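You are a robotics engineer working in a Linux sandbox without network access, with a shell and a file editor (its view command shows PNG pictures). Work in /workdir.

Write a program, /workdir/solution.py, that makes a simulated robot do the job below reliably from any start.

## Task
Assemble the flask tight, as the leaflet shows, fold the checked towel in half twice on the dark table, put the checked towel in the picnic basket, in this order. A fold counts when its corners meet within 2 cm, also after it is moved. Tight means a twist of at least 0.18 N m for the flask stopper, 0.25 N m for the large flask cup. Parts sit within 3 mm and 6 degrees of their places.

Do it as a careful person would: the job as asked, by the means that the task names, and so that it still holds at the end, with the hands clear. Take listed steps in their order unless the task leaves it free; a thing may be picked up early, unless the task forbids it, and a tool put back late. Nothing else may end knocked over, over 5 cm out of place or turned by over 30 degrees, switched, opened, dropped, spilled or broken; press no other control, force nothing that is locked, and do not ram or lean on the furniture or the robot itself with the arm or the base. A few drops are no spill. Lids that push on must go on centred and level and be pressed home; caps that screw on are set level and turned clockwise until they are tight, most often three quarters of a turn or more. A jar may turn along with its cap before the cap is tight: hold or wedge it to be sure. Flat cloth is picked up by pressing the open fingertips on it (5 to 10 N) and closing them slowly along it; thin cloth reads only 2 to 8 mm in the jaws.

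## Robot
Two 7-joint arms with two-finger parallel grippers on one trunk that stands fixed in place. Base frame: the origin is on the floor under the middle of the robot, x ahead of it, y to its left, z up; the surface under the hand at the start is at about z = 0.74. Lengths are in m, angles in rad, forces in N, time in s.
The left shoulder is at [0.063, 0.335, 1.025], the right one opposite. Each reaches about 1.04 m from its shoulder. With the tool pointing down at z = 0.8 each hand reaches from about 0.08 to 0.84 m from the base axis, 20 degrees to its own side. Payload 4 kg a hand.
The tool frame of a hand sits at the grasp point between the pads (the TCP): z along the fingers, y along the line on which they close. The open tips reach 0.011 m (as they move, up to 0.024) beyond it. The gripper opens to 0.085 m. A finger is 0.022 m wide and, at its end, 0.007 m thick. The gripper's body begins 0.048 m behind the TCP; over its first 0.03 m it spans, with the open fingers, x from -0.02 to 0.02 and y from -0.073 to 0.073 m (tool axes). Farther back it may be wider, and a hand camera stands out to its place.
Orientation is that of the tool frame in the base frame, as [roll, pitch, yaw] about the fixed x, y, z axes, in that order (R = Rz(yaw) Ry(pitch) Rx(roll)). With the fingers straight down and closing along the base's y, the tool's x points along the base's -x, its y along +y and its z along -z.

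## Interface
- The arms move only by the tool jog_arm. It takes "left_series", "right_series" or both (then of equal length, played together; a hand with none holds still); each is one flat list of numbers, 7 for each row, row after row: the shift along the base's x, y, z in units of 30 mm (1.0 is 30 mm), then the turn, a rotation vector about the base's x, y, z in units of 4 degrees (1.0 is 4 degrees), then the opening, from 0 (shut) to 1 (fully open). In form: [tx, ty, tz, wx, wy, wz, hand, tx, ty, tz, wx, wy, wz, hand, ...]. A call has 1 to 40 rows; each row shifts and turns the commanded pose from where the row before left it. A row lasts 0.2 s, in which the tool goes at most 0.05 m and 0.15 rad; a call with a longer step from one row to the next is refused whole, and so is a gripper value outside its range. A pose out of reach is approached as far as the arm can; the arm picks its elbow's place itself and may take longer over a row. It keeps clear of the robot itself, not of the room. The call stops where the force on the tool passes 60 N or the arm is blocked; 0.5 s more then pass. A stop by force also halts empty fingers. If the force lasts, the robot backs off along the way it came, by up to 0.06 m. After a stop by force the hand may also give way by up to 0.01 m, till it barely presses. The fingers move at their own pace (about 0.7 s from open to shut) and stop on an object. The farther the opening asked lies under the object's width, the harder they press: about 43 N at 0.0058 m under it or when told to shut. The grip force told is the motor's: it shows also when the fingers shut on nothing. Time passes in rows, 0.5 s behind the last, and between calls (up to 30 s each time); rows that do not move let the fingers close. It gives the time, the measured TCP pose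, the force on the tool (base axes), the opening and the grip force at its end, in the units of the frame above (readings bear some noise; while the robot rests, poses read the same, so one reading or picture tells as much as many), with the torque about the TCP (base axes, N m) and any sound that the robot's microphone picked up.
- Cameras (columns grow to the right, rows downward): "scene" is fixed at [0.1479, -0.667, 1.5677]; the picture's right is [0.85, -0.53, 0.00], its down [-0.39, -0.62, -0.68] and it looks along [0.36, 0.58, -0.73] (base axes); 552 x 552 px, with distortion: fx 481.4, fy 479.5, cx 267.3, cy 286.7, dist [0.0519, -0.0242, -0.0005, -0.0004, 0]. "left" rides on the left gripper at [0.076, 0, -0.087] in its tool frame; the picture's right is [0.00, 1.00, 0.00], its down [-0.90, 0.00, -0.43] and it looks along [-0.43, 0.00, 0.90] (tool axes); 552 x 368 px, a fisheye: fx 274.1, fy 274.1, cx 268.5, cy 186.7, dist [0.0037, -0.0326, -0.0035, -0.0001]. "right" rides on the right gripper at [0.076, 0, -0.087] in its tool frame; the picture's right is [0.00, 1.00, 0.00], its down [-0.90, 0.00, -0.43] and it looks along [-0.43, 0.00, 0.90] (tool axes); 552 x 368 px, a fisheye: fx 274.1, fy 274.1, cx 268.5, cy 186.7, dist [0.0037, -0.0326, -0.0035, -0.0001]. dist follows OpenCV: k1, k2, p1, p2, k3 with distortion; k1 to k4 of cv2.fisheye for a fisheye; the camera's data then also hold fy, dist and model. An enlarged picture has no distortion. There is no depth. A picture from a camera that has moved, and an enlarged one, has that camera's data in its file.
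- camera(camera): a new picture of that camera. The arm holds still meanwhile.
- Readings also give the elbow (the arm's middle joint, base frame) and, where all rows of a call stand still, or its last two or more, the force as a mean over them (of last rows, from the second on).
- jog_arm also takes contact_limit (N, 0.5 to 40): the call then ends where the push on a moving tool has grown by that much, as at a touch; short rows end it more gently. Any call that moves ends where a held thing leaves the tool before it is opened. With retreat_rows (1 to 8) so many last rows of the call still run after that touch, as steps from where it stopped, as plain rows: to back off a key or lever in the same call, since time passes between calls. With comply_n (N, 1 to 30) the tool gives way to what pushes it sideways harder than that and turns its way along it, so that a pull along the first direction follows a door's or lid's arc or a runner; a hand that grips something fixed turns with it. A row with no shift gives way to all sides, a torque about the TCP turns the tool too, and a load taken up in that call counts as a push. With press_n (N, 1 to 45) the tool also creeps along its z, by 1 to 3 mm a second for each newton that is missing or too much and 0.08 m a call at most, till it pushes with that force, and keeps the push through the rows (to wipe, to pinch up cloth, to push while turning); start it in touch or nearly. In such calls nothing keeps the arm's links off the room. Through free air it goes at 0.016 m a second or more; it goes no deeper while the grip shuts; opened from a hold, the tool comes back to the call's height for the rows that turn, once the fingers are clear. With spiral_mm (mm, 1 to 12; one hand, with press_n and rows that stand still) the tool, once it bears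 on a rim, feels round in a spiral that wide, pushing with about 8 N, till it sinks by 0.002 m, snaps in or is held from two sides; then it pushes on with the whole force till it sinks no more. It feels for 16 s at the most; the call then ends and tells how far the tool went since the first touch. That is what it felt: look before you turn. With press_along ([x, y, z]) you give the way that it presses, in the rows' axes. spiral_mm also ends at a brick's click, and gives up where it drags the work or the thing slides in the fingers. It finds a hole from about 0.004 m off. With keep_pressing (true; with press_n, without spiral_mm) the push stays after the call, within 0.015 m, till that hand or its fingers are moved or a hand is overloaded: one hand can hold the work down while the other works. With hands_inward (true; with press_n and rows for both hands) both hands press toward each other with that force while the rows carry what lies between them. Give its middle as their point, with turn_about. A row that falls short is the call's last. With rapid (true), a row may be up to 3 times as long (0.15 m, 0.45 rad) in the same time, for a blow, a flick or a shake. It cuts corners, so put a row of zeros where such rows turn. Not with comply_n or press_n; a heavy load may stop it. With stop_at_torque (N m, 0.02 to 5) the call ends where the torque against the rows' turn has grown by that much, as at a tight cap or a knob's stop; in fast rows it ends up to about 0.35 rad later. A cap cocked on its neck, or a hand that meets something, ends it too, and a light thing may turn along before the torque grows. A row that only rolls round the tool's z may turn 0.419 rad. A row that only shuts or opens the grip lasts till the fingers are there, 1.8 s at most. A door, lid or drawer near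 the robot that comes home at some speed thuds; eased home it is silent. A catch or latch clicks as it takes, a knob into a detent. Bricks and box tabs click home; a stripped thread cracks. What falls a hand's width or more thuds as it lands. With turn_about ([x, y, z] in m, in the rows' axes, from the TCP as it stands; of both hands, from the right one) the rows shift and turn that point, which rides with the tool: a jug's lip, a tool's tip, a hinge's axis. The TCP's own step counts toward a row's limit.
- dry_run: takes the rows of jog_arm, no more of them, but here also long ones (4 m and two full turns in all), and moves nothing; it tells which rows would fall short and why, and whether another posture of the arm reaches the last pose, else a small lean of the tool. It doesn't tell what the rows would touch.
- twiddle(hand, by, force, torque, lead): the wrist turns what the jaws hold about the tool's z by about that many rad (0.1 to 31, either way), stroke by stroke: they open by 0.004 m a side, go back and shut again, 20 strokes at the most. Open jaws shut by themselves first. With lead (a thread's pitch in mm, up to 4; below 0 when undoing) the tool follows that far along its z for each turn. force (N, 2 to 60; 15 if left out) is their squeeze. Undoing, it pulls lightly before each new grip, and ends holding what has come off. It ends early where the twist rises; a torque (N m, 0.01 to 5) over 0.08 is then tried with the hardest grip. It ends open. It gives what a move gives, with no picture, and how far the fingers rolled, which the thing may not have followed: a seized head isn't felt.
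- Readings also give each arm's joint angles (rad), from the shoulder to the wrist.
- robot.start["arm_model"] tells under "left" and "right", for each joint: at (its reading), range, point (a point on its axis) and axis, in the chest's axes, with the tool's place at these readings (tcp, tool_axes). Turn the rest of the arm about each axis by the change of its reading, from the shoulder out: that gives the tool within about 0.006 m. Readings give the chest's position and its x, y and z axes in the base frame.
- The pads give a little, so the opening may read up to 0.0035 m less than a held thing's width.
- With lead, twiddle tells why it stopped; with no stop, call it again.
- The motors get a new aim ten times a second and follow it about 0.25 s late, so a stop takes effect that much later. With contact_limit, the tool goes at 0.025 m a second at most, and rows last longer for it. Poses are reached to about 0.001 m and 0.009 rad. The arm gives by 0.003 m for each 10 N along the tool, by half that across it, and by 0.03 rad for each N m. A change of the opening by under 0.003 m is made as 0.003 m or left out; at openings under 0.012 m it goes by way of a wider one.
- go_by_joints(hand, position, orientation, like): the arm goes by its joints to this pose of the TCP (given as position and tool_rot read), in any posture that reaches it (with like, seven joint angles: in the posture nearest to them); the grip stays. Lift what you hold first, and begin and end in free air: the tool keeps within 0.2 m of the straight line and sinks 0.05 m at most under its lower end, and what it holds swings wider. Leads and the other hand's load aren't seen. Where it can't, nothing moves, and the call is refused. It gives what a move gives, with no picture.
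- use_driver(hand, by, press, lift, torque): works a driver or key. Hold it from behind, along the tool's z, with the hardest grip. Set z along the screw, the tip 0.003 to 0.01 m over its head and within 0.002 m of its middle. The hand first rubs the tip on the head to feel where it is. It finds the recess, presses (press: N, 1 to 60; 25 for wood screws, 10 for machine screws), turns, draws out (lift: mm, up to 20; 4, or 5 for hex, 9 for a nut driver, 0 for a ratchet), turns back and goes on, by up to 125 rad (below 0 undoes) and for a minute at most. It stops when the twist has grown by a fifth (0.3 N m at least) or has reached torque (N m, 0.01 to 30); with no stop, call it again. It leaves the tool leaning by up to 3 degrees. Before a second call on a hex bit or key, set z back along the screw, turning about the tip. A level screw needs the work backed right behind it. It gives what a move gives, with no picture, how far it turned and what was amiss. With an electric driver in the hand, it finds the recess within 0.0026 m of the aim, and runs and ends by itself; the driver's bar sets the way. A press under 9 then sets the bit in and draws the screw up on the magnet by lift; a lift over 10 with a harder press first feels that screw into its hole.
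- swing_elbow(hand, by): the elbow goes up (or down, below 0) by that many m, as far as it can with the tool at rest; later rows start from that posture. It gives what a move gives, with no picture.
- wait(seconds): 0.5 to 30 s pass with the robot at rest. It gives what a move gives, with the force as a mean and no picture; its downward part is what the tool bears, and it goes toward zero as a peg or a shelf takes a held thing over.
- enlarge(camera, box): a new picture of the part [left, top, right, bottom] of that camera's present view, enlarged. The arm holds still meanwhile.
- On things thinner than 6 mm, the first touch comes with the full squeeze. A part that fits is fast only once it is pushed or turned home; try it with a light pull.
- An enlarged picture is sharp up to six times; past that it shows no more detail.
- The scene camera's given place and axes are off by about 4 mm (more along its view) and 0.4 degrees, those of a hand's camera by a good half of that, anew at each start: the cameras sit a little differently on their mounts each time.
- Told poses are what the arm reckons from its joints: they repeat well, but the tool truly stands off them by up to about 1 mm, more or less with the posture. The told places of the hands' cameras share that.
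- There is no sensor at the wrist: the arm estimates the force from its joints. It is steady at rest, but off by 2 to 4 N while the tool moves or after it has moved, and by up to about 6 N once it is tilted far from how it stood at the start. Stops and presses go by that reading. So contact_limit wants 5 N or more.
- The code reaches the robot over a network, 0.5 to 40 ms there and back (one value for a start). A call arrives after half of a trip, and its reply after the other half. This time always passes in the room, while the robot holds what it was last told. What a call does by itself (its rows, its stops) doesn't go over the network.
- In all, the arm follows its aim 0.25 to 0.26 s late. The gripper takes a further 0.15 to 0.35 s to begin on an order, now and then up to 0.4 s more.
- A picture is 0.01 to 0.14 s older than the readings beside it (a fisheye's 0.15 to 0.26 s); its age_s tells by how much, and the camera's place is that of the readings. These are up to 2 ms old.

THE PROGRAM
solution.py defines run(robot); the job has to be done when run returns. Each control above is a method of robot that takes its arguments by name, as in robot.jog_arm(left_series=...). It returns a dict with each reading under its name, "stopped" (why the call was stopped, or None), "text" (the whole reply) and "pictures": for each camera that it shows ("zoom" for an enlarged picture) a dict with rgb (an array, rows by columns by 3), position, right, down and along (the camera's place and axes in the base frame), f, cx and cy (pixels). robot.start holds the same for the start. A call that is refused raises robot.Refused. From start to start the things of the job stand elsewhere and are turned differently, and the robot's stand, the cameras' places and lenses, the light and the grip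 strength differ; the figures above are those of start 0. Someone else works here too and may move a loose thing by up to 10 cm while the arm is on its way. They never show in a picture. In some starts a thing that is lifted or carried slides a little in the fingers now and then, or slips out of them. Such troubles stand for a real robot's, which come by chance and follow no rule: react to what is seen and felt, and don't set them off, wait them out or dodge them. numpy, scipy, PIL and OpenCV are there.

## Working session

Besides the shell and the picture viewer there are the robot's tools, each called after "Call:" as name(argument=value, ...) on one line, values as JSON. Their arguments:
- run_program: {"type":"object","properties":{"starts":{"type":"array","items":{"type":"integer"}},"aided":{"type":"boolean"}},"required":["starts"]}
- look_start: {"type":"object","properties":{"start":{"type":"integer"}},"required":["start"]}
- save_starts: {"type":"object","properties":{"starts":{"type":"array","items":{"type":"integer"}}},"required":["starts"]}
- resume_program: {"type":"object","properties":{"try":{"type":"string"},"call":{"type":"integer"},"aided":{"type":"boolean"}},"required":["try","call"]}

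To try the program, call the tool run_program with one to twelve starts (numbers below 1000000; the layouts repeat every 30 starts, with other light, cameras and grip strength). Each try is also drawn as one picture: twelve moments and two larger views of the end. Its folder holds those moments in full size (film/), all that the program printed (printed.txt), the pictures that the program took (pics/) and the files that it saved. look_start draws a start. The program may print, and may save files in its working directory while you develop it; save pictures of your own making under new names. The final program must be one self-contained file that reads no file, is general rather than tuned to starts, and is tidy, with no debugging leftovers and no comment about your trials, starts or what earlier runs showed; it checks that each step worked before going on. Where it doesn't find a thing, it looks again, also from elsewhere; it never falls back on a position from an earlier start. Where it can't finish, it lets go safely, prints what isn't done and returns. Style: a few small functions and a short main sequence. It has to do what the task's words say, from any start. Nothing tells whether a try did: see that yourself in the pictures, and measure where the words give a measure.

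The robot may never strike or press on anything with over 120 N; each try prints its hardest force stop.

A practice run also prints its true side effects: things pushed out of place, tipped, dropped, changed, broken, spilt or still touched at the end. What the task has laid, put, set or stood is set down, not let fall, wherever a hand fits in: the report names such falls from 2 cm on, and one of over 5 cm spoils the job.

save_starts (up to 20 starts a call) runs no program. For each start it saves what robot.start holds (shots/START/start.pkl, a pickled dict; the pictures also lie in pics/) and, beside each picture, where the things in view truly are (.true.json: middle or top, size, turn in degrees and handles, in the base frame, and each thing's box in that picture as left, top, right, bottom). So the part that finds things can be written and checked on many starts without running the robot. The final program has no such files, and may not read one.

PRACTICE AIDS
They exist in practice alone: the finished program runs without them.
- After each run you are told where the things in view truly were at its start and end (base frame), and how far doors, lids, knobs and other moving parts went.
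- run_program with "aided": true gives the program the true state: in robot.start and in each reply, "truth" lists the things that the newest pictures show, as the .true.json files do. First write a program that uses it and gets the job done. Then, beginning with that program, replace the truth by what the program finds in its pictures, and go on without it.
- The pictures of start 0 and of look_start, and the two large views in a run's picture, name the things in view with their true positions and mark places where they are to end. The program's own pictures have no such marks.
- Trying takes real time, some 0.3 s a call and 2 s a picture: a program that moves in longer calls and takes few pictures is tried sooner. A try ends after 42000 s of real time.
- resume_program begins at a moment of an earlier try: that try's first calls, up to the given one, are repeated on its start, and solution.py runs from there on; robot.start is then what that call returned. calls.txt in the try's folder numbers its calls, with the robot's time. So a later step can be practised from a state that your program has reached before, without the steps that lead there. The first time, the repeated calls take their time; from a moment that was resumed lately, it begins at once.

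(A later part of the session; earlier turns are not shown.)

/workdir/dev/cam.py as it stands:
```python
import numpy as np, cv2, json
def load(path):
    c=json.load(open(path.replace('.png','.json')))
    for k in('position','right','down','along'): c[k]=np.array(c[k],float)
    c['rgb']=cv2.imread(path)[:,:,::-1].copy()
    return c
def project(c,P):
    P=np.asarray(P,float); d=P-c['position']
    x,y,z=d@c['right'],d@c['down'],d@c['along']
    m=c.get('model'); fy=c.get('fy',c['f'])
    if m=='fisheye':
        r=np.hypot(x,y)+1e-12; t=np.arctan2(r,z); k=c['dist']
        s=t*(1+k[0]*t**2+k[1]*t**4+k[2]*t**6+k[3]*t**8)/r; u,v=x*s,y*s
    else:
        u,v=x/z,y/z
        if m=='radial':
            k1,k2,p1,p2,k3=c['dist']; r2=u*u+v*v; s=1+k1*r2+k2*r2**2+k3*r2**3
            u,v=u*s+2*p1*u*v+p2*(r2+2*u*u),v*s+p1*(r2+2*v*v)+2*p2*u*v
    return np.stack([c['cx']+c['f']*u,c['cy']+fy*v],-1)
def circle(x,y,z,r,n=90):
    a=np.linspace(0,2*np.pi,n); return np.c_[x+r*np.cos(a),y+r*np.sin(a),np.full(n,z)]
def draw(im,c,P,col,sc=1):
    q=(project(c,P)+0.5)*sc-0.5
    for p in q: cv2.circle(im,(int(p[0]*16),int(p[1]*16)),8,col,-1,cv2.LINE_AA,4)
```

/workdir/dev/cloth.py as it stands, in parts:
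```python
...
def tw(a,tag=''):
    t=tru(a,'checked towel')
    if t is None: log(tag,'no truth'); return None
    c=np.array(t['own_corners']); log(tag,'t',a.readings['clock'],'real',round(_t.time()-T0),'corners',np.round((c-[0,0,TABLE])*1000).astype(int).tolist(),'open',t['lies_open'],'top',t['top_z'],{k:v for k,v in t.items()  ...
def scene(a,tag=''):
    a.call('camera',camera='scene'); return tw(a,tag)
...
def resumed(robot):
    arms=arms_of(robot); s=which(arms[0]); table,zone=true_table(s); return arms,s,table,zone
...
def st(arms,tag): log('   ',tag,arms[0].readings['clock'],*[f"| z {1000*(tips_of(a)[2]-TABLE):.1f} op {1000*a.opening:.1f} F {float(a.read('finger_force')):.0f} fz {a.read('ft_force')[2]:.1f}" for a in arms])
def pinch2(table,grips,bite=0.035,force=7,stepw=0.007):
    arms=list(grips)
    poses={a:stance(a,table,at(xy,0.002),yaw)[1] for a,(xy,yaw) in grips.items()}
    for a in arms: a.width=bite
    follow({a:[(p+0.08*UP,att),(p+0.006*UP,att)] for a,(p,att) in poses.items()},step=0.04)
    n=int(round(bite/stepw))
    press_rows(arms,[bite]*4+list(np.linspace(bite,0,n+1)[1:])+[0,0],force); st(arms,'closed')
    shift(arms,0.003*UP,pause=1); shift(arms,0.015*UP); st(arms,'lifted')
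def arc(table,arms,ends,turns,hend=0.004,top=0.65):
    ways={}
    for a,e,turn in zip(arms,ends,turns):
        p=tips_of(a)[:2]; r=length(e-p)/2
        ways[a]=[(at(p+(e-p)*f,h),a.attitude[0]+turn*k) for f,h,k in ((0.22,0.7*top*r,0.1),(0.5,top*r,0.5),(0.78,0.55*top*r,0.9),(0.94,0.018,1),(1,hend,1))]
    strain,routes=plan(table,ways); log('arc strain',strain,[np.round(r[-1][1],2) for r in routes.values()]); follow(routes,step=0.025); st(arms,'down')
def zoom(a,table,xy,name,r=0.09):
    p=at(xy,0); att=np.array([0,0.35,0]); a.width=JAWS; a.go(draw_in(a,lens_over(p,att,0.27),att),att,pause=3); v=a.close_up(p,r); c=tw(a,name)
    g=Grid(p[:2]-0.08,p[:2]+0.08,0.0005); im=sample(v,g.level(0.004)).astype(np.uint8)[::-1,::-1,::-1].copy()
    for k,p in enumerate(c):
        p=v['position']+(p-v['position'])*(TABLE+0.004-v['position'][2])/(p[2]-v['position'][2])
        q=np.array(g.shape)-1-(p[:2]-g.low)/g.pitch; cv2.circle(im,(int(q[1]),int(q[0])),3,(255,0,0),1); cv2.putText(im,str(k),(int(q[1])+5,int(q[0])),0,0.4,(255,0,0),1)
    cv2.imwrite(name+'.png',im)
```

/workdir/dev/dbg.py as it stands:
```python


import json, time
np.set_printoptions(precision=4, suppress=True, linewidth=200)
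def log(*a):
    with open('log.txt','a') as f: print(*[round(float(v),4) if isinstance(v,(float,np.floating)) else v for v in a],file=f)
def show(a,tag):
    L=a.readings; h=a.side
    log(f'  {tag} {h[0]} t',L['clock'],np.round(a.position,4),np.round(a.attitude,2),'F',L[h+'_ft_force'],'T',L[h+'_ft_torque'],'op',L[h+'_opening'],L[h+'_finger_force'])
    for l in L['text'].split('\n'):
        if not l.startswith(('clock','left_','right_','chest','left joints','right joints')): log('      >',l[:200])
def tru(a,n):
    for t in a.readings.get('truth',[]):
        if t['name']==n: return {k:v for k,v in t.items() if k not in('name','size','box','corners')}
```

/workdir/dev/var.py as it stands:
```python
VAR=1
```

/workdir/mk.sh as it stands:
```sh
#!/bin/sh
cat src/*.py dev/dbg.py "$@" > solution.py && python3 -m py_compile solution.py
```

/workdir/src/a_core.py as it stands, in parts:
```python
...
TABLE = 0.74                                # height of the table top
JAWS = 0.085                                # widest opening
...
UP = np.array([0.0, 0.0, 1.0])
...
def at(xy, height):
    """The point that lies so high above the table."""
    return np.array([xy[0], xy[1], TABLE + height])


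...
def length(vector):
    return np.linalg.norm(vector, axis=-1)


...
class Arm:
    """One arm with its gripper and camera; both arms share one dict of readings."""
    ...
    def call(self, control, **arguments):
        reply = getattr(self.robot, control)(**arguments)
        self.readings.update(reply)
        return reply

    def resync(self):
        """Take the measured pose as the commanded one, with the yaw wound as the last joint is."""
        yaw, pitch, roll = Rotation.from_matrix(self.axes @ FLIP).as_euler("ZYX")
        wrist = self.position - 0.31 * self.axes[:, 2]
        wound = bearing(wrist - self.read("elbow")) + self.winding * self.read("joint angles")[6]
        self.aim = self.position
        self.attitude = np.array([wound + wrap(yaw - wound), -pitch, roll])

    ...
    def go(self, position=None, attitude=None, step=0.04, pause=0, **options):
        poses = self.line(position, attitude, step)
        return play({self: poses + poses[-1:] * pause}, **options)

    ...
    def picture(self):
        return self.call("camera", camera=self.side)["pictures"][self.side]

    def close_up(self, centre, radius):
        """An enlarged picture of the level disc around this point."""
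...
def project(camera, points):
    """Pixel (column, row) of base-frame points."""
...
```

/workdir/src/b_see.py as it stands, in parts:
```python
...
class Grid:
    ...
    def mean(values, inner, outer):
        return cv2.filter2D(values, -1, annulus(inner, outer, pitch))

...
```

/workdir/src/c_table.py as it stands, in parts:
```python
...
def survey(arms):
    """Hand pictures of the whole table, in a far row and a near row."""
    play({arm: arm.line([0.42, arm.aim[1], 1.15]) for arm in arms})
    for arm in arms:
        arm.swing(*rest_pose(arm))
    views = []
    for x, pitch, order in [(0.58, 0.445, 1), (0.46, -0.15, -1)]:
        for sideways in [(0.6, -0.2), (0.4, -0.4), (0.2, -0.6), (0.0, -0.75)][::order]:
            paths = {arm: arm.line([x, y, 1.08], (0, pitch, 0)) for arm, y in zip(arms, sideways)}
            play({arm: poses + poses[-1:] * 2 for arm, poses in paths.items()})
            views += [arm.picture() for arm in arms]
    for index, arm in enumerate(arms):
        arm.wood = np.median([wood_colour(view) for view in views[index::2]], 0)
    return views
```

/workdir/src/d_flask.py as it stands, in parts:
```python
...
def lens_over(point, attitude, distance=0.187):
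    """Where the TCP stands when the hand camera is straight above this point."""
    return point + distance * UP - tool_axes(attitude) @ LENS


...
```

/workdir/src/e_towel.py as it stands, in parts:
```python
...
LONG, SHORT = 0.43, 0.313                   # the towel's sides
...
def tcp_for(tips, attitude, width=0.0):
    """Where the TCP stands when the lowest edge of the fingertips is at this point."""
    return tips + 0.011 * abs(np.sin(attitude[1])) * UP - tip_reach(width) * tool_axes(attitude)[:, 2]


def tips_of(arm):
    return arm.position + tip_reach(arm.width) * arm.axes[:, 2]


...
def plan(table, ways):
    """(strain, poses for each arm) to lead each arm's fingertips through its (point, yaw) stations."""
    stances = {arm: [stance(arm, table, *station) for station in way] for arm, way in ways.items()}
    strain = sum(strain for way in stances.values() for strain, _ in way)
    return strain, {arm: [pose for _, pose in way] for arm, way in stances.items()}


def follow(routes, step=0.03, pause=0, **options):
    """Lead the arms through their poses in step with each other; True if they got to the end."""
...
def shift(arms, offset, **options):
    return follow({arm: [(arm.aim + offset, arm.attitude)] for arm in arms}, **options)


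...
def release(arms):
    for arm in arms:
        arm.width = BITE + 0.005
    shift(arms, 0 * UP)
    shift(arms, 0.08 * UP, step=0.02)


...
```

```bash
cd /workdir && cat >> dev/dbg.py <<'EOF'
_call=Arm.call
def _logged(self,control,**k):
    r=_call(self,control,**k)
    if control in('jog_arm','go_by_joints') and (r['stopped'] or 'out of reach' in r['text']) and 'contact_limit' not in k:
        log('   !!',r['clock'],r['stopped'],[l[:160] for l in r['text'].split('\n') if not l.startswith(('clock','left_','right_','chest','left joints','right joints'))][:3])
    return r
Arm.call=_logged
EOF
cat >> dev/cloth.py <<'EOF'
PK=[]
def keep(v,tag,c=None):
    im=np.ascontiguousarray(v['rgb'][...,::-1]); s=300/max(im.shape[:2]); im=cv2.resize(im,None,fx=s,fy=s,interpolation=cv2.INTER_AREA); o=np.zeros((300,300,3),np.uint8); o[:im.shape[0],:im.shape[1]]=im
    if c is not None:
        for k,q in enumerate(project(v,c)*s):
            if np.all(np.abs(q)<1000): cv2.circle(o,(int(q[0]),int(q[1])),4,(255,0,0),1); cv2.putText(o,str(k),(int(q[0])+5,int(q[1])),0,0.45,(255,0,0),1)
    cv2.putText(o,tag,(3,14),0,0.5,(0,255,0),1); PK.append(o)
    t=PK+[o*0]*(-len(PK)%4); cv2.imwrite('peek.png',np.vstack([np.hstack(t[i:i+4]) for i in range(0,len(t),4)]))
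def corners(a):
    t=tru(a,'checked towel'); return None if t is None else np.array(t['own_corners'])
def peek(a,tag,p=None,r=0.045):
    v=a.close_up(tips_of(a) if p is None else p,r); keep(v,tag+' '+a.side[0],corners(a))
def peek_scene(a,tag,p,r=0.3):
    cam=a.call('camera',camera='scene')['pictures']['scene']; c=corners(a); q=project(cam,p); w=r*cam['f']/length(p-cam['position'])
    v=a.call('enlarge',camera='scene',box=[int(x) for x in np.clip([q[0]-w,q[1]-w,q[0]+w,q[1]+w],0,552)])['pictures']['zoom']; keep(v,tag,c)
def rel(arms,tag):
    c=scene(arms[0],tag)
    for a in arms:
        d=c-tips_of(a); k=np.argmin(length(d)); log('      ',a.side,'tips',np.round((tips_of(a)-[0,0,TABLE])*1000),'corner',k,'rel',np.round(d[k]*1000),'op',a.opening)
    return c
EOF
cat > dev/x8.py <<'EOF'
def run(robot):
    arms,s,table,zone=resumed(robot); L,R=arms; c=scene(L)[:,:2]
    far,near=np.array([0.657,0.222]),np.array([0.344,0.218])
    q=np.pi/4
    ins,yaws,turns,bite={1:((0.014,0.022),(-2*q,-2*q),(0,0),0.04),2:((0.014,0.022),(0,0),(0,0),0.04),3:((0.014,0.006),(0,0),(0,0),0.045),4:((0.022,0.014),(-2*q,2*q),(0,0),0.04),5:((0.018,0.018),(q,-q),(0,0),0.045)}[VAR]
    log('VAR',VAR,ins)
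    pinch2(table,{L:(np.array([0.658,-0.205])+[-ins[0],ins[1]],yaws[0]),R:(np.array([0.344,-0.21])+[ins[0],ins[1]],yaws[1])},bite); shift(arms,0.02*UP,pause=2); rel(arms,'pinched')
    for a in arms: peek(a,'pinched')
    arc(table,arms,[far+[-ins[0],-ins[1]],near+[ins[0],-ins[1]]],turns); rel(arms,'down')
    for a in arms: peek(a,'down')
    release(arms); scene(L,'released'); log('targets',far,near)
    for a,p in zip(arms,(far,near)):
        a.width=JAWS; a.go(pause=2); peek(a,'rel',at(p,0),0.06)
    peek_scene(L,'end',at([0.5,0.1],0))
EOF
echo "VAR=2" > dev/var.py; ./mk.sh dev/layouts.py dev/cloth.py dev/var.py dev/x8.py
```

```text
(no output)
```

Call:
resume_program(try="022_start2", call=140, aided=true)

```text
start 2: the program ran to its end; ended at 304 s after 25 calls; force stops 0; side effects: none; picture: runs/025_start2/film.png
truly, at the start (base frame, m): tea flask middle [0.514, 0.281, 0.821], turned 170.0 degrees; cork sleeve middle [0.651, 0.192, 0.77], turned -117.0 degrees; grip band middle [0.392, 0.292, 0.749], turned -10.0 degrees; shoulder ring middle [0.513, 0.378, 0.745], turned 99.0 degrees; leaf infuser middle [0.707, 0.432, 0.765], turned 135.0 degrees; stopper seal middle [0.559, 0.093, 0.746], turned -3.0 degrees; small flask cup middle [0.542, 0.171, 0.764], turned -117.0 degrees; flask stopper middle [0.611, 0.275, 0.751], turned -125.0 degrees; large flask cup middle [0.635, 0.383, 0.771], turned -4.0 degrees; checked towel middle [0.547, -0.132, 0.762], its own corners [[0.534, -0.098, 0.741], [0.655, -0.196, 0.772], [0.568, -0.145, 0.798], [0.458, -0.041, 0.741]], 23% lying open; dark table top [0.58, 0.41, 0.74], turned -90.0 degrees; picnic basket top [0.512, -0.433, 0.745], turned -93.0 degrees; flask leaflet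 middle [0.757, -0.14, 0.883], turned -89.0 degrees
truly, at the end (base frame, m): tea flask middle [0.74, 0.37, 0.821], turned -130.0 degrees; cork sleeve middle [0.74, 0.15, 0.77], turned -49.0 degrees; grip band middle [0.759, 0.219, 0.749], turned -113.0 degrees; shoulder ring middle [0.75, 0.49, 0.745], turned 176.0 degrees; leaf infuser middle [0.707, 0.432, 0.765], turned 135.0 degrees; stopper seal middle [0.6, 0.489, 0.746], turned 108.0 degrees; small flask cup middle [0.641, 0.419, 0.764], turned -66.0 degrees; flask stopper middle [0.67, 0.49, 0.752], turned -14.0 degrees; large flask cup middle [0.759, 0.29, 0.771], turned 82.0 degrees; checked towel middle [0.504, 0.125, 0.743], its own corners [[0.341, 0.218, 0.741], [0.348, 0.175, 0.758], [0.653, 0.192, 0.759], [0.648, 0.237, 0.743]], 48% lying open; dark table top [0.58, 0.41, 0.74], turned -90.0 degrees; picnic basket top [0.512, -0.433, 0.745], turned -93.0 degrees; red airlock middle [0.63, 0.543, 0.778], turned -90.0 degrees; flask leaflet middle [0.757, -0.14, 0.883], turned -89.0 degrees; blue airlock middle [0.63, 0.605, 0.778], turned -90.0 degrees; yellow vented lid middle [0.415, 0.59, 0.75], turned -90.0 degrees
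```

```bash
cd /workdir && cat runs/025_start2/log.txt
```

```text
 t 274.5 real 4 corners [[347, 215, 1], [344, -207, 14], [658, -203, 12], [634, 219, 4]] open 0.97 top 0.754 {}
VAR 2 (0.014, 0.022)
    closed 288.2 | z 4.3 op 2.4 F 22 fz 6.7 | z 2.7 op 6.9 F 3 fz 7.6
    lifted 290.3 | z 14.5 op 2.4 F 22 fz -1.8 | z 18.1 op 2.4 F 26 fz -0.4
pinched t 291.4 real 71 corners [[349, 200, 1], [347, -189, 43], [653, -194, 24], [647, 198, 4]] open 0.91 top 0.789 {}
       left tips [ 644. -184.   36.] corner 2 rel [  9. -10. -12.] op 0.0024
       right tips [ 357. -189.   39.] corner 1 rel [-10.  -0.   4.] op 0.0024
arc strain 0.0316 [array([0. , 0.1, 0. ]), array([0.01, 0.1 , 0.  ])]
    down 296.4 | z 5.3 op 2.4 F 23 fz 9.8 | z 4.2 op 2.1 F 26 fz 2.3
down t 296.4 real 103 corners [[342, 219, 1], [347, 195, 8], [653, 188, 3], [648, 237, 4]] open 0.48 top 0.763 {}
       left tips [645. 201.   5.] corner 2 rel [  8. -13.  -2.] op 0.0024
       right tips [357. 195.   4.] corner 1 rel [-10.  -0.   4.] op 0.0021
released t 300.1 real 123 corners [[341, 218, 1], [348, 175, 18], [653, 192, 19], [648, 237, 3]] open 0.48 top 0.759 {}
targets [0.657 0.222] [0.344 0.218]
```

View /workdir/runs/025_start2/peek.png

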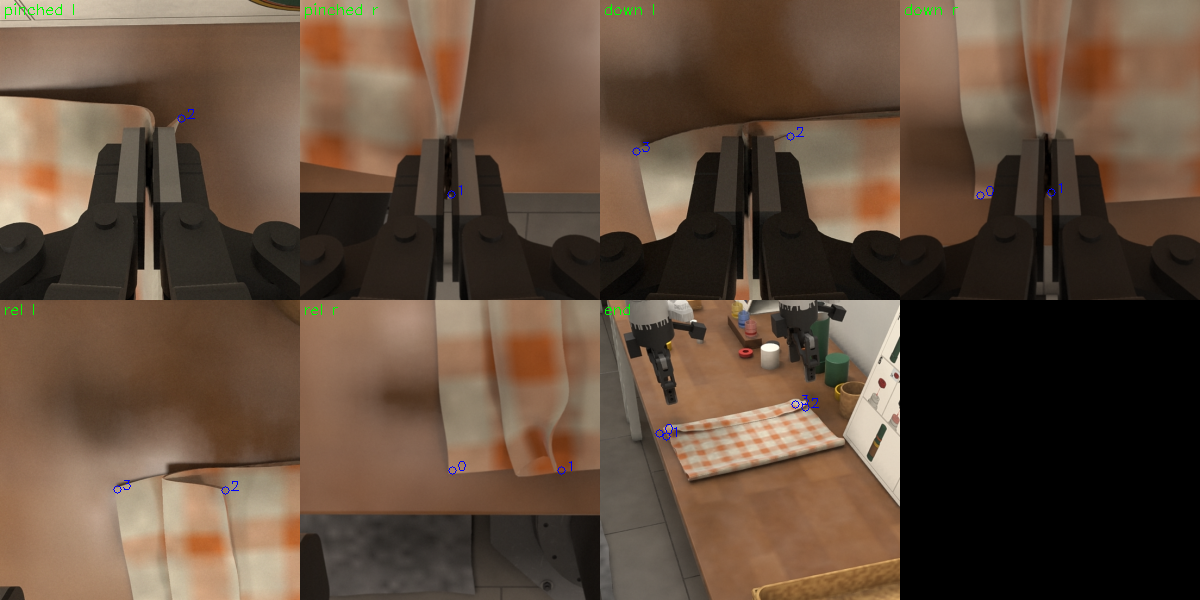

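```bash
cd /workdir && cat >> dev/cloth.py <<'EOF'
def press_move(arms,steps,force):
    """steps: (dx,dy,width)"""
    rows=[float(v) for dx,dy,w in steps for v in (dx/0.03,dy/0.03,0,0,0,0,w/JAWS)]
    arms[0].call('jog_arm',**{a.side+'_series':rows for a in arms},press_n=force,press_along=[0,0,-1])
    for a in arms: a.width=steps[-1][2]; a.resync()
def tips_path(arms,pts,step=0.012,width=None):
    """pts: (dx,dy,height) relative to present tips xy"""
    base={a:tips_of(a)[:2] for a in arms}
    follow({a:[(tcp_for(at(base[a]+[dx,dy],h),a.attitude,a.width),a.attitude) for dx,dy,h in pts] for a in arms},step=step)
EOF
cat > dev/x8.py <<'EOF'
def run(robot):
    arms,s,table,zone=resumed(robot); L,R=arms; c=scene(L)[:,:2]
    ins=(0.014,0.022)
    pinch2(table,{L:(np.array([0.657,0.222])-ins,0),R:(np.array([0.346,0.216])+[ins[0],-ins[1]],0)},0.04); shift(arms,0.02*UP,pause=2); rel(arms,'pinched')
    tips_path(arms,[(0,0.005,0.006)])
    press_move(arms,[(0,0,0)]*3+[(0,0.003,w) for w in np.linspace(0.012,0.06,8)]+[(0,0,0.06)]*2,4); st(arms,'spread')
    for a in arms: peek(a,'spread',r=0.06)
    shift(arms,0.05*UP,pause=2); c=rel(arms,'unpinched')
    for a in arms: peek(a,'unp',at(tips_of(a),0),0.06)
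    far,near=c[3,:2],c[0,:2]; shift(arms,0.05*UP)
    pinch2(table,{L:(c[2,:2]+[-ins[0],ins[1]],0),R:(c[1,:2]+[ins[0],ins[1]],0)},0.04); shift(arms,0.02*UP,pause=2); c=rel(arms,'pinched'); far,near=c[3,:2],c[0,:2]
    arc(table,arms,[far+[-ins[0],-0.025],near+[ins[0],-0.025]],(0,0),0.008); rel(arms,'down')
    for a in arms: a.width=0.06
    tips_path(arms,[(0,0,0.008)]*5); rel(arms,'opened')
    for a in arms: peek(a,'opened',r=0.06)
    tips_path(arms,[(0,0.012,0.012),(0,0.03,0.012),(0,0.045,0.005),(0,0.052,0.002)],0.006); rel(arms,'brushed')
    for a in arms: peek(a,'brushed',r=0.06)
    shift(arms,0.06*UP,pause=2); rel(arms,'released')
    for a,p in zip(arms,(far,near)):
        peek(a,'rel',at(p,0),0.06)
    peek_scene(L,'end',at([0.5,0.1],0))
EOF
./mk.sh dev/layouts.py dev/cloth.py dev/var.py dev/x8.py
```

```text
(no output)
```

Call:
resume_program(try="022_start2", call=140, aided=true)

```text
start 2: the program ran to its end; ended at 324 s after 41 calls; force stops 0; side effects: none; picture: runs/026_start2/film.png
truly, at the start (base frame, m): tea flask middle [0.514, 0.281, 0.821], turned 170.0 degrees; cork sleeve middle [0.651, 0.192, 0.77], turned -117.0 degrees; grip band middle [0.392, 0.292, 0.749], turned -10.0 degrees; shoulder ring middle [0.513, 0.378, 0.745], turned 99.0 degrees; leaf infuser middle [0.707, 0.432, 0.765], turned 135.0 degrees; stopper seal middle [0.559, 0.093, 0.746], turned -3.0 degrees; small flask cup middle [0.542, 0.171, 0.764], turned -117.0 degrees; flask stopper middle [0.611, 0.275, 0.751], turned -125.0 degrees; large flask cup middle [0.635, 0.383, 0.771], turned -4.0 degrees; checked towel middle [0.547, -0.132, 0.762], its own corners [[0.534, -0.098, 0.741], [0.655, -0.196, 0.772], [0.568, -0.145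, 0.798], [0.458, -0.041, 0.741]], 23% lying open; dark table top [0.58, 0.41, 0.74], turned -90.0 degrees; picnic basket top [0.512, -0.433, 0.745], turned -93.0 degrees; flask leaflet middle [0.757, -0.14, 0.883], turned -89.0 degrees
truly, at the end (base frame, m): tea flask middle [0.74, 0.37, 0.821], turned -130.0 degrees; cork sleeve middle [0.74, 0.15, 0.77], turned -49.0 degrees; grip band middle [0.759, 0.219, 0.749], turned -113.0 degrees; shoulder ring middle [0.75, 0.49, 0.745], turned 176.0 degrees; leaf infuser middle [0.707, 0.432, 0.765], turned 135.0 degrees; stopper seal middle [0.6, 0.489, 0.746], turned 108.0 degrees; small flask cup middle [0.641, 0.419, 0.764], turned -66.0 degrees; flask stopper middle [0.67, 0.49, 0.752], turned -14.0 degrees; large flask cup middle [0.759, 0.29, 0.771], turned 82.0 degrees; checked towel middle [0.482, 0.131, 0.743], its own corners [[0.342, 0.254, 0.741], [0.343, 0.207, 0.773], [0.639, 0.162, 0.755], [0.649, 0.217, 0.741]], 51% lying open; dark table top [0.58, 0.41, 0.74], turned -90.0 degrees; picnic basket top [0.512, -0.433, 0.745], turned -93.0 degrees; red airlock middle [0.63, 0.543, 0.778], turned -90.0 degrees; blue airlock middle [0.63, 0.605, 0.778], turned -90.0 degrees; drying block middle [0.63, 0.605, 0.753], turned -90.0 degrees; yellow vented lid middle [0.415, 0.59, 0.75], turned -90.0 degrees
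```

```bash
cd /workdir && cat runs/026_start2/log.txt
```

```text
 t 274.5 real 3 corners [[347, 215, 1], [344, -207, 14], [658, -203, 12], [634, 219, 4]] open 0.97 top 0.754 {}
    closed 288.6 | z 1.9 op 2.1 F 23 fz 7.1 | z 2.9 op 7.5 F 7 fz 6.9
    lifted 290.9 | z 14.9 op 2.1 F 23 fz -0.6 | z 15.5 op 2.4 F 28 fz 0.2
pinched t 292.0 real 73 corners [[340, 194, 34], [339, -197, 14], [654, -196, 12], [624, 199, 59]] open 0.94 top 0.799 {}
       left tips [642. 199.  35.] corner 3 rel [-18.  -0.  24.] op 0.0021
       right tips [360. 193.  36.] corner 0 rel [-20.   1.  -2.] op 0.0024
    spread 296.2 | z 1.9 op 60.3 F 1 fz 3.7 | z 2.7 op 60.3 F 2 fz 3.3
unpinched t 297.5 real 96 corners [[333, 215, 1], [339, -197, 14], [654, -195, 12], [638, 229, 1]] open 0.98 top 0.754 {}
       left tips [641. 229.  50.] corner 3 rel [ -3.   0. -49.] op 0.06
       right tips [359. 222.  51.] corner 0 rel [-26.  -7. -50.] op 0.06
    closed 310.8 | z 3.3 op 7.2 F 2 fz 7.0 | z 3.0 op 2.1 F 27 fz 5.1
    lifted 312.9 | z 14.6 op 2.4 F 22 fz -0.5 | z 18.3 op 2.1 F 28 fz -1.2
pinched t 314.0 real 164 corners [[332, 201, 1], [348, -190, 34], [653, -187, 29], [644, 208, 1]] open 0.92 top 0.789 {}
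       left tips [ 639. -173.   35.] corner 2 rel [ 14. -14.  -6.] op 0.0024
       right tips [ 353. -175.   39.] corner 1 rel [ -5. -15.  -5.] op 0.0021
arc strain 0.0 [array([-0. ,  0.1,  0. ]), array([-0. ,  0.1,  0. ])]
    down 318.4 | z 6.6 op 2.4 F 22 fz 6.6 | z 7.7 op 2.4 F 28 fz 3.0
down t 318.4 real 187 corners [[339, 227, 2], [341, 159, 3], [643, 168, 3], [646, 226, 1]] open 0.49 top 0.763 {}
       left tips [630. 183.   7.] corner 2 rel [ 13. -15.  -4.] op 0.0024
       right tips [345. 176.   8.] corner 1 rel [ -4. -17.  -5.] op 0.0024
opened t 319.9 real 198 corners [[333, 212, 1], [340, 130, 4], [641, 144, 4], [646, 202, 1]] open 0.5 top 0.762 {}
       left tips [629. 185.   3.] corner 3 rel [17. 17. -2.] op 0.0609
       right tips [343. 174.   6.] corner 0 rel [-10.  38.  -5.] op 0.0603
brushed t 322.7 real 215 corners [[345, 254, 1], [339, 179, 3], [640, 161, 15], [652, 215, 1]] open 0.51 top 0.765 {}
       left tips [630. 237.   2.] corner 3 rel [ 22. -22.  -1.] op 0.0612
       right tips [342. 224.   4.] corner 0 rel [ 3. 30. -3.] op 0.0612
released t 324.2 real 225 corners [[342, 254, 1], [343, 208, 33], [639, 162, 15], [649, 217, 1]] open 0.51 top 0.773 {}
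       left tips [628. 239.  57.] corner 3 rel [ 21. -22. -56.] op 0.0603
       right tips [341. 224.  60.] corner 1 rel [  2. -16. -27.] op 0.0603
```

View /workdir/runs/026_start2/peek.png

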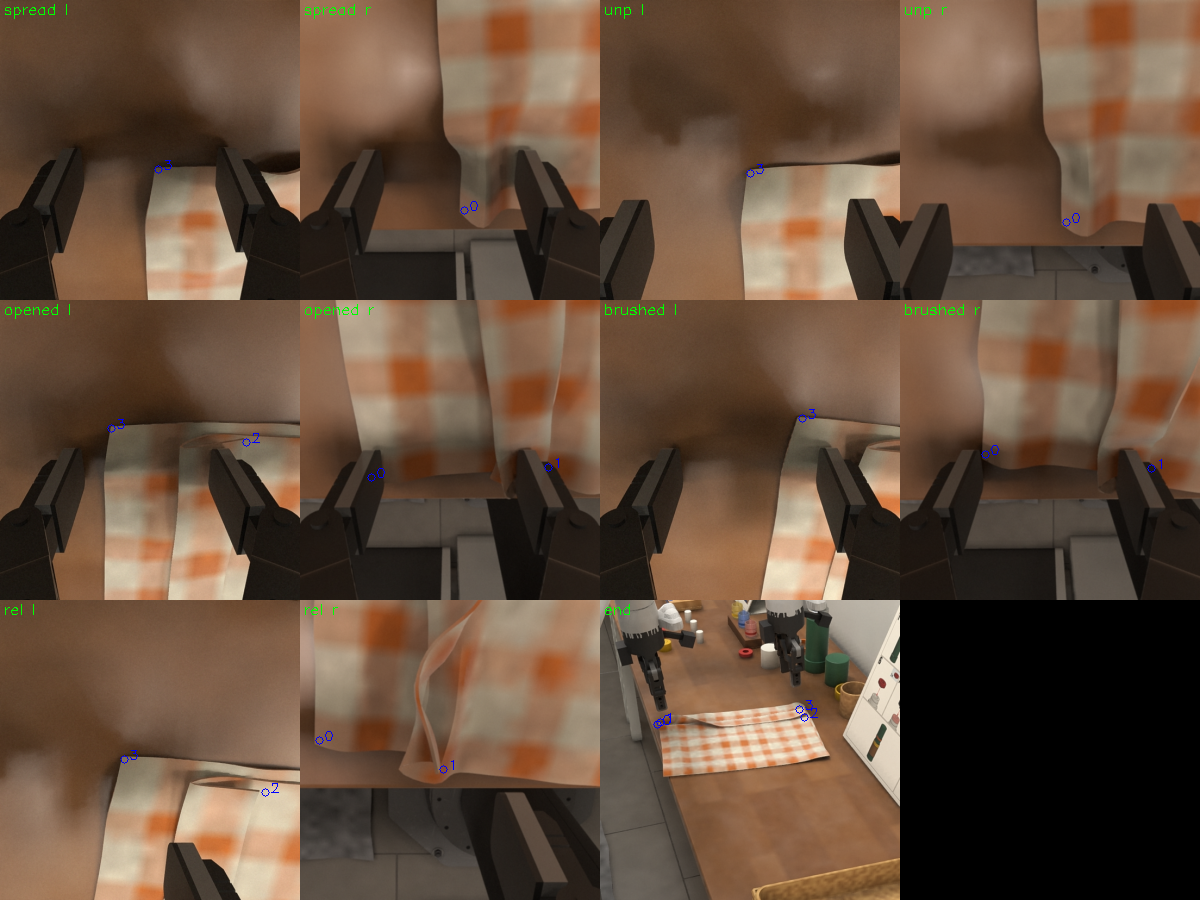

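```bash
cd /workdir
cat > dev/x8.py <<'EOF'
def drape(arms,d,L,shift0,side=(0,0)):
    d=np.array(d,float); s=np.array(side)
    P=lambda u,h:(*(d*u+s),h)
    tips_path(arms,[(0,0,0.6*L),P(shift0-0.01,L+0.03)],0.025); shift(arms,0*UP,pause=3); rel(arms,'hang'); peek_scene(arms[0],'hang',tips_of(arms[0])-0.1*UP,0.25)
    tips_path(arms,[(*(d*u),h) for u,h in ((0.03,L),(0.45*L,0.72*L),(0.85*L,0.3*L),(L+0.015,0.03),(L+0.03,0.016))],0.015); rel(arms,'laid')
    for a in arms: peek(a,'laid',r=0.06)
    for a in arms: a.width=0.03
    shift(arms,0*UP); shift(arms,0.07*UP,step=0.02,pause=2)
    return rel(arms,'released')
def run(robot):
    arms,s,table,zone=resumed(robot); L,R=arms; c=scene(L)[:,:2]
    pinch2(table,{L:(np.array([0.502,0.2]),-np.pi/2),R:(np.array([0.501,-0.192]),np.pi/2)},0.034); shift(arms,0.02*UP,pause=2); rel(arms,'pinched')
    for a in arms: peek(a,'pinched',r=0.06)
    c=drape(arms,(-1,0),SHORT/2,-0.1); peek_scene(L,'fold1',at([0.5,0],0))
    mid=c[:,:2].mean(0)-[0.078,0]; L.go(at([0.45,0.4],0.25),(0,0,0)); R.go(at(mid,0.12),(0,0,0))
    pinch2(table,{R:(mid,0)},0.034); shift([R],0.02*UP,pause=2); rel([R],'pinched'); peek(R,'pinched',r=0.06)
    c=drape([R],(0,-1),LONG/2,-0.12); peek_scene(L,'fold2',at([0.5,0],0),0.2)
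    R.width=JAWS; p=at(c[:,:2].mean(0),0); att=np.array([0,0.2,0]); R.go(lens_over(p,att,0.25),att,pause=3); peek(R,'corners',p,0.06); keep(R.picture(),'top')
EOF
./mk.sh dev/layouts.py dev/cloth.py dev/var.py dev/x8.py
```

```text
(no output)
```

Call:
resume_program(try="022_start2", call=140, aided=true)

```text
start 2: the program ran to its end; ended at 324 s after 51 calls; force stops 0; side effects: none; picture: runs/027_start2/film.png
truly, at the start (base frame, m): tea flask middle [0.514, 0.281, 0.821], turned 170.0 degrees; cork sleeve middle [0.651, 0.192, 0.77], turned -117.0 degrees; grip band middle [0.392, 0.292, 0.749], turned -10.0 degrees; shoulder ring middle [0.513, 0.378, 0.745], turned 99.0 degrees; leaf infuser middle [0.707, 0.432, 0.765], turned 135.0 degrees; stopper seal middle [0.559, 0.093, 0.746], turned -3.0 degrees; small flask cup middle [0.542, 0.171, 0.764], turned -117.0 degrees; flask stopper middle [0.611, 0.275, 0.751], turned -125.0 degrees; large flask cup middle [0.635, 0.383, 0.771], turned -4.0 degrees; checked towel middle [0.547, -0.132, 0.762], its own corners [[0.534, -0.098, 0.741], [0.655, -0.196, 0.772], [0.568, -0.145, 0.798], [0.458, -0.041, 0.741]], 23% lying open; dark table top [0.58, 0.41, 0.74], turned -90.0 degrees; picnic basket top [0.512, -0.433, 0.745], turned -93.0 degrees; flask leaflet middle [0.757, -0.14, 0.883], turned -89.0 degrees
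truly, at the end (base frame, m): tea flask middle [0.74, 0.37, 0.821], turned -130.0 degrees; cork sleeve middle [0.74, 0.15, 0.77], turned -49.0 degrees; grip band middle [0.759, 0.219, 0.749], turned -113.0 degrees; shoulder ring middle [0.75, 0.49, 0.745], turned 176.0 degrees; leaf infuser middle [0.707, 0.432, 0.765], turned 135.0 degrees; stopper seal middle [0.6, 0.489, 0.746], turned 108.0 degrees; small flask cup middle [0.641, 0.419, 0.764], turned -66.0 degrees; flask stopper middle [0.67, 0.49, 0.752], turned -14.0 degrees; large flask cup middle [0.759, 0.29, 0.771], turned 82.0 degrees; checked towel middle [0.446, 0.002, 0.752], its own corners [[0.467, 0.149, 0.751], [0.392, 0.085, 0.741], [0.524, 0.068, 0.741], [0.509, 0.089, 0.741]], 25% lying open; dark table top [0.58, 0.41, 0.74], turned -90.0 degrees; picnic basket top [0.512, -0.433, 0.745], turned -93.0 degrees; yellow vented lid middle [0.415, 0.59, 0.75], turned -90.0 degrees; red airlock middle [0.63, 0.543, 0.778], turned -90.0 degrees; airlock bell middle [0.51, 0.6, 0.755], turned -90.0 degrees; blue airlock middle [0.63, 0.605, 0.778], turned -90.0 degrees
```

```bash
cd /workdir && cat runs/027_start2/log.txt
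```

```text
 t 274.5 real 3 corners [[347, 215, 1], [344, -207, 14], [658, -203, 12], [634, 219, 4]] open 0.97 top 0.754 {}
    closed 282.6 | z 2.1 op 2.4 F 27 fz 8.0 | z 2.7 op 2.4 F 27 fz 7.3
    lifted 284.1 | z 16.1 op 2.4 F 27 fz 0.2 | z 17.2 op 2.4 F 27 fz -0.6
pinched t 285.3 real 36 corners [[355, 217, 1], [368, -209, 13], [633, -205, 9], [612, 224, 3]] open 0.85 top 0.79 {}
       left tips [502. 199.  37.] corner 3 rel [110.  25. -34.] op 0.0024
       right tips [ 501. -192.   38.] corner 2 rel [132. -13. -29.] op 0.0024
hang t 289.1 real 56 corners [[620, 216, 30], [564, -195, 50], [604, -206, 47], [613, 221, 62]] open 0.11 top 0.936 {}
       left tips [610. 201. 184.] corner 3 rel [   3.   20. -122.] op 0.0024
       right tips [ 608. -192.  184.] corner 2 rel [  -4.  -14. -137.] op 0.0024
laid t 293.4 real 79 corners [[572, 214, 13], [535, -199, 1], [560, -206, 1], [543, 225, 4]] open 0.49 top 0.766 {}
       left tips [423. 202.  13.] corner 3 rel [120.  23.  -9.] op 0.0024
       right tips [ 420. -193.   13.] corner 1 rel [115.  -6. -12.] op 0.0024
released t 296.3 real 87 corners [[572, 213, 13], [535, -199, 1], [560, -206, 2], [543, 224, 4]] open 0.51 top 0.757 {}
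       left tips [424. 202.  84.] corner 3 rel [119.  22. -80.] op 0.0303
       right tips [ 420. -192.   84.] corner 1 rel [115.  -7. -83.] op 0.0303
    closed 306.8 | z 3.4 op 8.1 F 24 fz 8.3
    lifted 308.4 | z 16.3 op 2.4 F 8 fz -0.2
pinched t 309.5 real 128 corners [[563, 205, 13], [516, -186, 1], [540, -194, 2], [534, 207, 5]] open 0.47 top 0.794 {}
       right tips [473.   8.  37.] corner 1 rel [  43. -194.  -36.] op 0.0024
hang t 313.6 real 146 corners [[506, 161, 5], [419, 119, 1], [524, 118, 30], [516, 154, 33]] open 0.08 top 0.997 {}
       right tips [471. 137. 242.] corner 3 rel [  45.   17. -209.] op 0.0024
laid t 318.9 real 172 corners [[467, 149, 11], [392, 86, 1], [524, 68, 1], [508, 89, 1]] open 0.25 top 0.78 {}
       right tips [ 469. -109.   15.] corner 2 rel [ 55. 177. -14.] op 0.0024
released t 322.0 real 185 corners [[467, 149, 11], [392, 85, 1], [524, 68, 1], [509, 89, 1]] open 0.25 top 0.783 {}
       right tips [ 469. -109.   84.] corner 2 rel [ 55. 177. -83.] op 0.0303
```

View /workdir/runs/027_start2/peek.png

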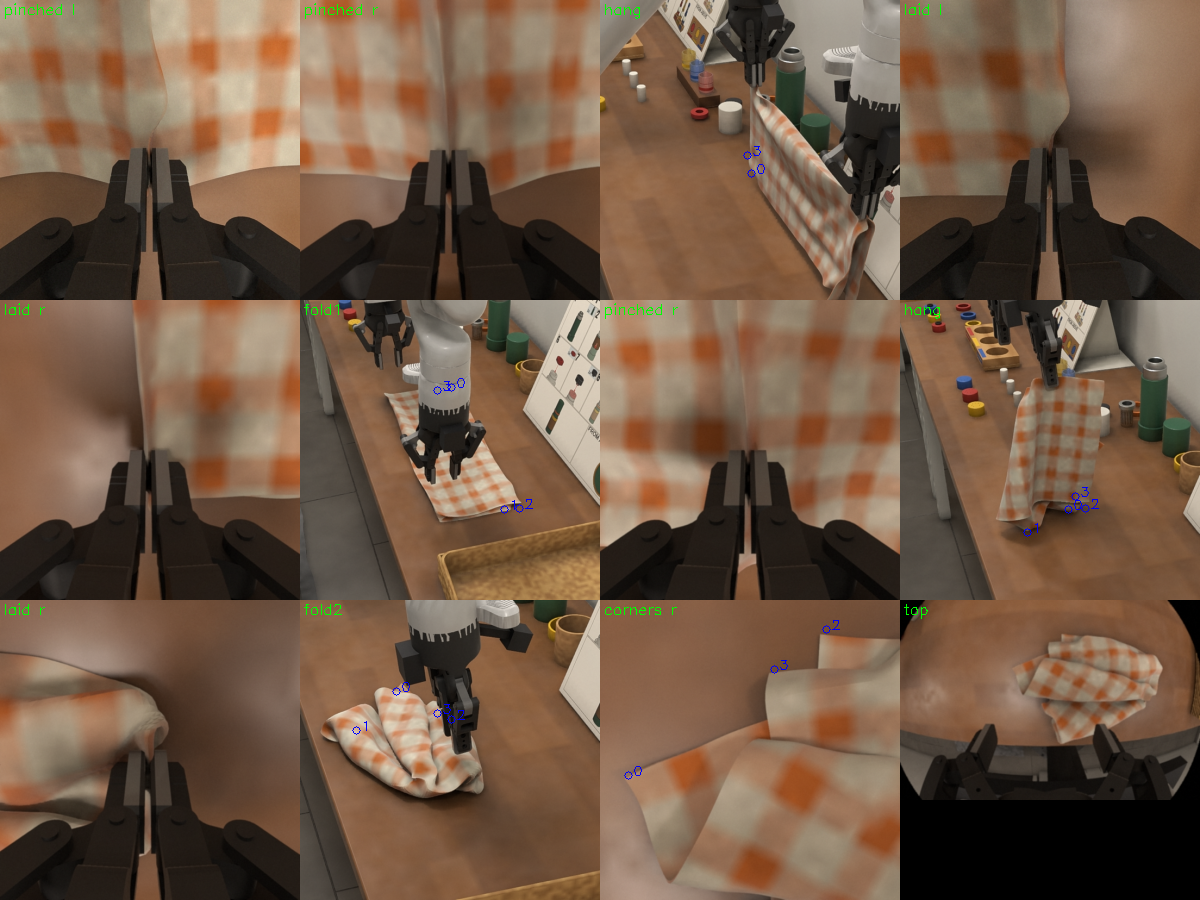

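```bash
cd /workdir
cat dev/mont.py dev/common.py; ls runs/022_start*/sight*.png | wc -l; python3 - <<'EOF'
import cv2,glob,numpy as np
ims=[]
for s in (2,5,10,13):
    row=[cv2.imread(f) for f in sorted(glob.glob(f'runs/022_start{s}/sight*.png'))[:4]]
    row=[cv2.resize(i[:,50:-60],(420,228)) for i in row]; row+=[row[0]*0]*(4-len(row)); ims.append(np.hstack(row))
cv2.imwrite('pics/m.png',np.vstack(ims))
EOF
```

```text
import sys,cv2,numpy as np
def mont(files,out,cols=3,w=None,labels=None):
    ims=[cv2.imread(f) if isinstance(f,str) else f for f in files]
    if w: ims=[cv2.resize(i,(w,int(i.shape[0]*w/i.shape[1])),interpolation=cv2.INTER_AREA if w<i.shape[1] else cv2.INTER_CUBIC) for i in ims]
    H=max(i.shape[0] for i in ims); W=max(i.shape[1] for i in ims)
    rows=-(-len(ims)//cols); M=np.zeros((rows*H,cols*W,3),np.uint8)
    for k,i in enumerate(ims):
        r,c=divmod(k,cols); M[r*H:r*H+i.shape[0],c*W:c*W+i.shape[1]]=i
        lab=labels[k] if labels else ('/'.join(files[k].split('/')[-3::2]) if isinstance(files[k],str) else str(k))
        cv2.putText(M,lab,(c*W+3,r*H+12),0,0.4,(0,255,255),1)
    cv2.imwrite(out,M)
if __name__=='__main__':
    mont(sys.argv[4:],sys.argv[1],int(sys.argv[2]),int(sys.argv[3]) or None)
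import sys,glob,os,pickle,json; sys.path.insert(0,'/workdir/dev'); os.chdir('/workdir')
for f in sorted(glob.glob('src/*.py')): exec(compile(open(f).read(),f,'exec'),globals())
from cam import load; from tab import truth; from mont import mont
np.set_printoptions(precision=3,suppress=True,linewidth=200)
24
```

View /workdir/pics/m.png

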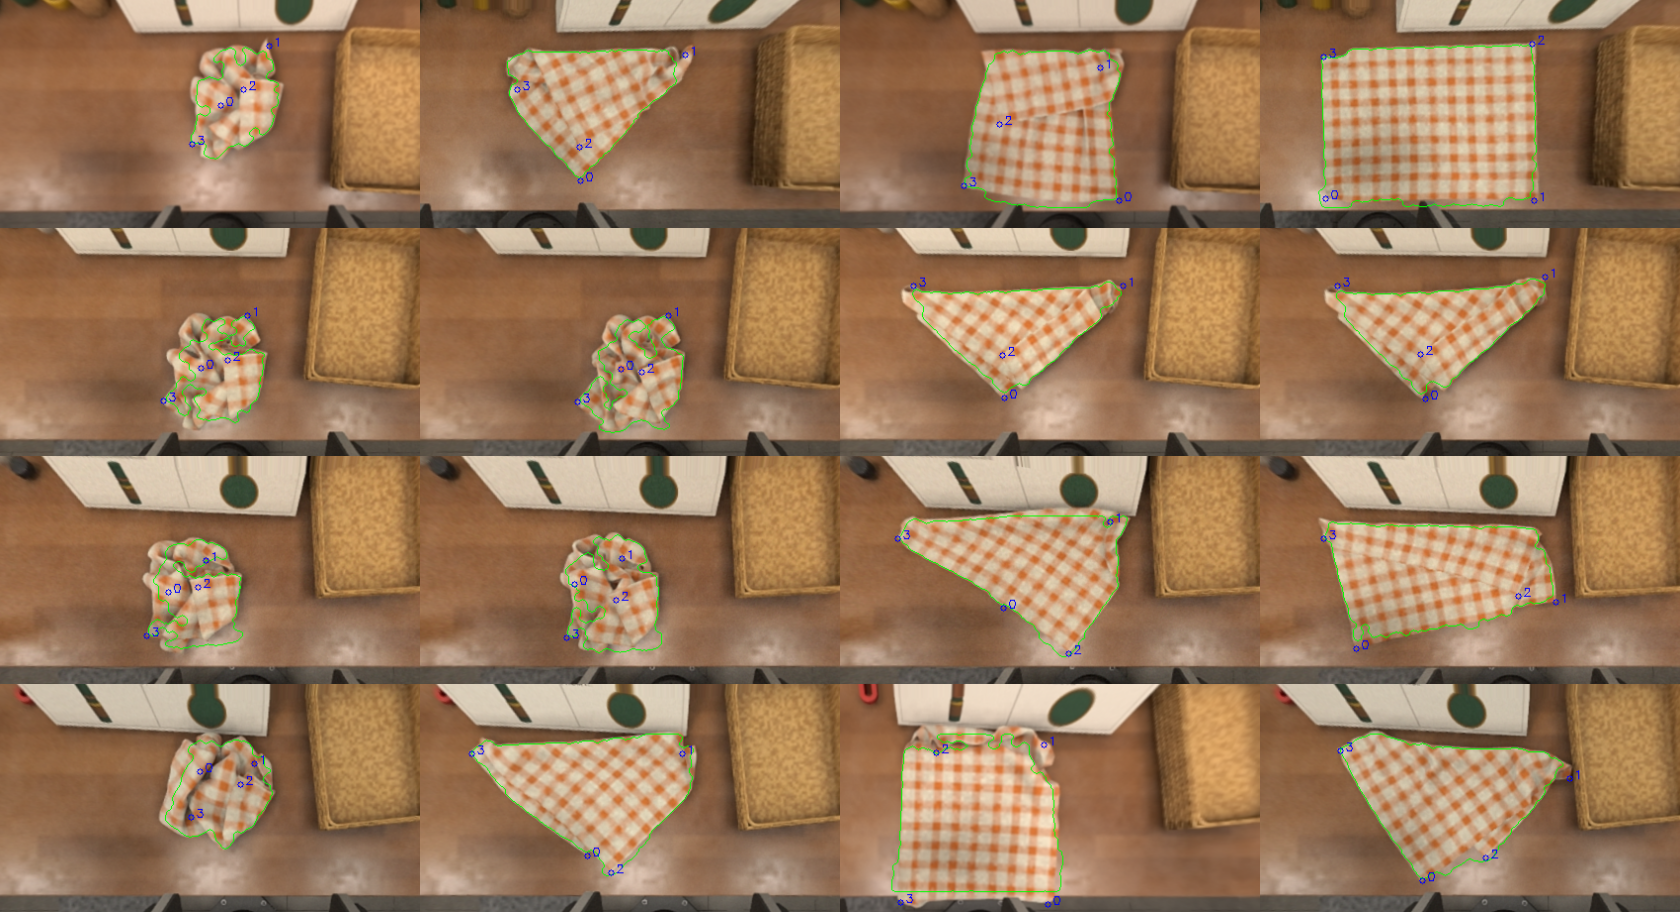

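```bash
cd /workdir && cat >> dev/cloth.py <<'EOF'
def tips_to(table,arms,ways,step=0.025,pause=0):
    """ways: per arm list of (xy,h)"""
    strain,routes=plan(table,{a:[(at(xy,h),a.attitude[0]) for xy,h in w] for a,w in zip(arms,ways)}); return follow(routes,step,pause)
def spread(arms,n,force=4,wide=0.056):
    k=7; d=np.array(n)*wide/2/k
    press_move(arms,[(0,0,0)]*2+[(*d,w) for w in np.linspace(wide/k,wide,k)]+[(0,0,wide)]*2,force); st(arms,'spread')
    shift(arms,0.05*UP,step=0.015,pause=1)
def fold_lead(table,arms,n,L,start,free,tag,back=0.036,side=0.014):
    """held hem's outward normal n; L half length; free: truth indexes of the free corners per arm"""
    n=np.array(n,float); P=[tips_of(a)[:2] for a in arms]; u0=np.mean(P,0)@n
    W=lambda pts:[[(p+n*(u-p@n),h) for u,h in pts] for p in P]
    tips_to(table,arms,W([(u0-0.3*L,L),(u0-0.6*L,2*L+0.01),(start,2*L+0.01)]),0.035,3); rel(arms,tag+' hang')
    tips_to(table,arms,W([(start-0.04,2*L-0.03),(start-0.75*L,1.45*L),(start-L-0.05,L-0.01),(start-L-0.07,L-0.035)]),0.02,2); c=rel(arms,tag+' half'); peek_scene(arms[0],'half',tips_of(arms[0])*0.5+tips_of(arms[1])*0.5-0.1*UP)
    for ang in ((90,70,50,30,),(15,)):
        ways=[]
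        for a,k,sg in zip(arms,free,(1,-1)):
            t=c[free[1],:2]-c[free[0],:2] if callable(free) is False and None not in free else None
            if None in free: kk=[q for q in free if q is not None][0]; hem=np.array(P[arms.index(a)]); hem=hem+n*(c[kk,:2]@n-hem@n); end=hem-n*back
            else: end=c[k,:2]-n*back+sg*side*t/length(t)
            r=L-back; crease=end-n*r
            ways.append([(crease+n*r*np.cos(np.radians(q)),0.006+0.92*r*np.sin(np.radians(q))) for q in ang]+([(end,0.012)] if len(ang)==1 else []))
        tips_to(table,arms,ways,0.018,1); c=rel(arms,tag+' arc')
    for a in arms: peek(a,'down',r=0.06)
    spread(arms,n); c=rel(arms,tag+' done')
    for a in arms: peek(a,'done',at(tips_of(a),0),0.07)
    return c
EOF
cat > dev/x8.py <<'EOF'
def run(robot):
    arms,s,table,zone=resumed(robot); L,R=arms; c=scene(L)[:,:2]
    pinch2(table,{L:(np.array([0.658-0.014,-0.213+0.02]),0),R:(np.array([0.345+0.014,-0.215+0.02]),0)},0.034); shift(arms,0.02*UP,pause=2); rel(arms,'pinched')
    c=fold_lead(table,arms,(0,-1),LONG/2,0.17,(3,0),'f1'); peek_scene(L,'fold1',at([0.5,0],0))
    x=min(c[0,0],c[1,0]); y=min(c[0,1],c[1,1]); shift(arms,0.05*UP)
    L.go(at([0.5,y+0.3],0.15))
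    pinch2(table,{L:(np.array([x+0.02,y+0.185]),np.pi/2),R:(np.array([x+0.012,y+0.016]),-np.pi/2)},0.046); shift(arms,0.05*UP,pause=4); rel(arms,'pinched')
    for a in arms: peek(a,'pinched',r=0.07)
    peek_scene(L,'lifted',at([0.45,y+0.1],0),0.2)
EOF
./mk.sh dev/layouts.py dev/cloth.py dev/var.py dev/x8.py
```

```text
(no output)
```

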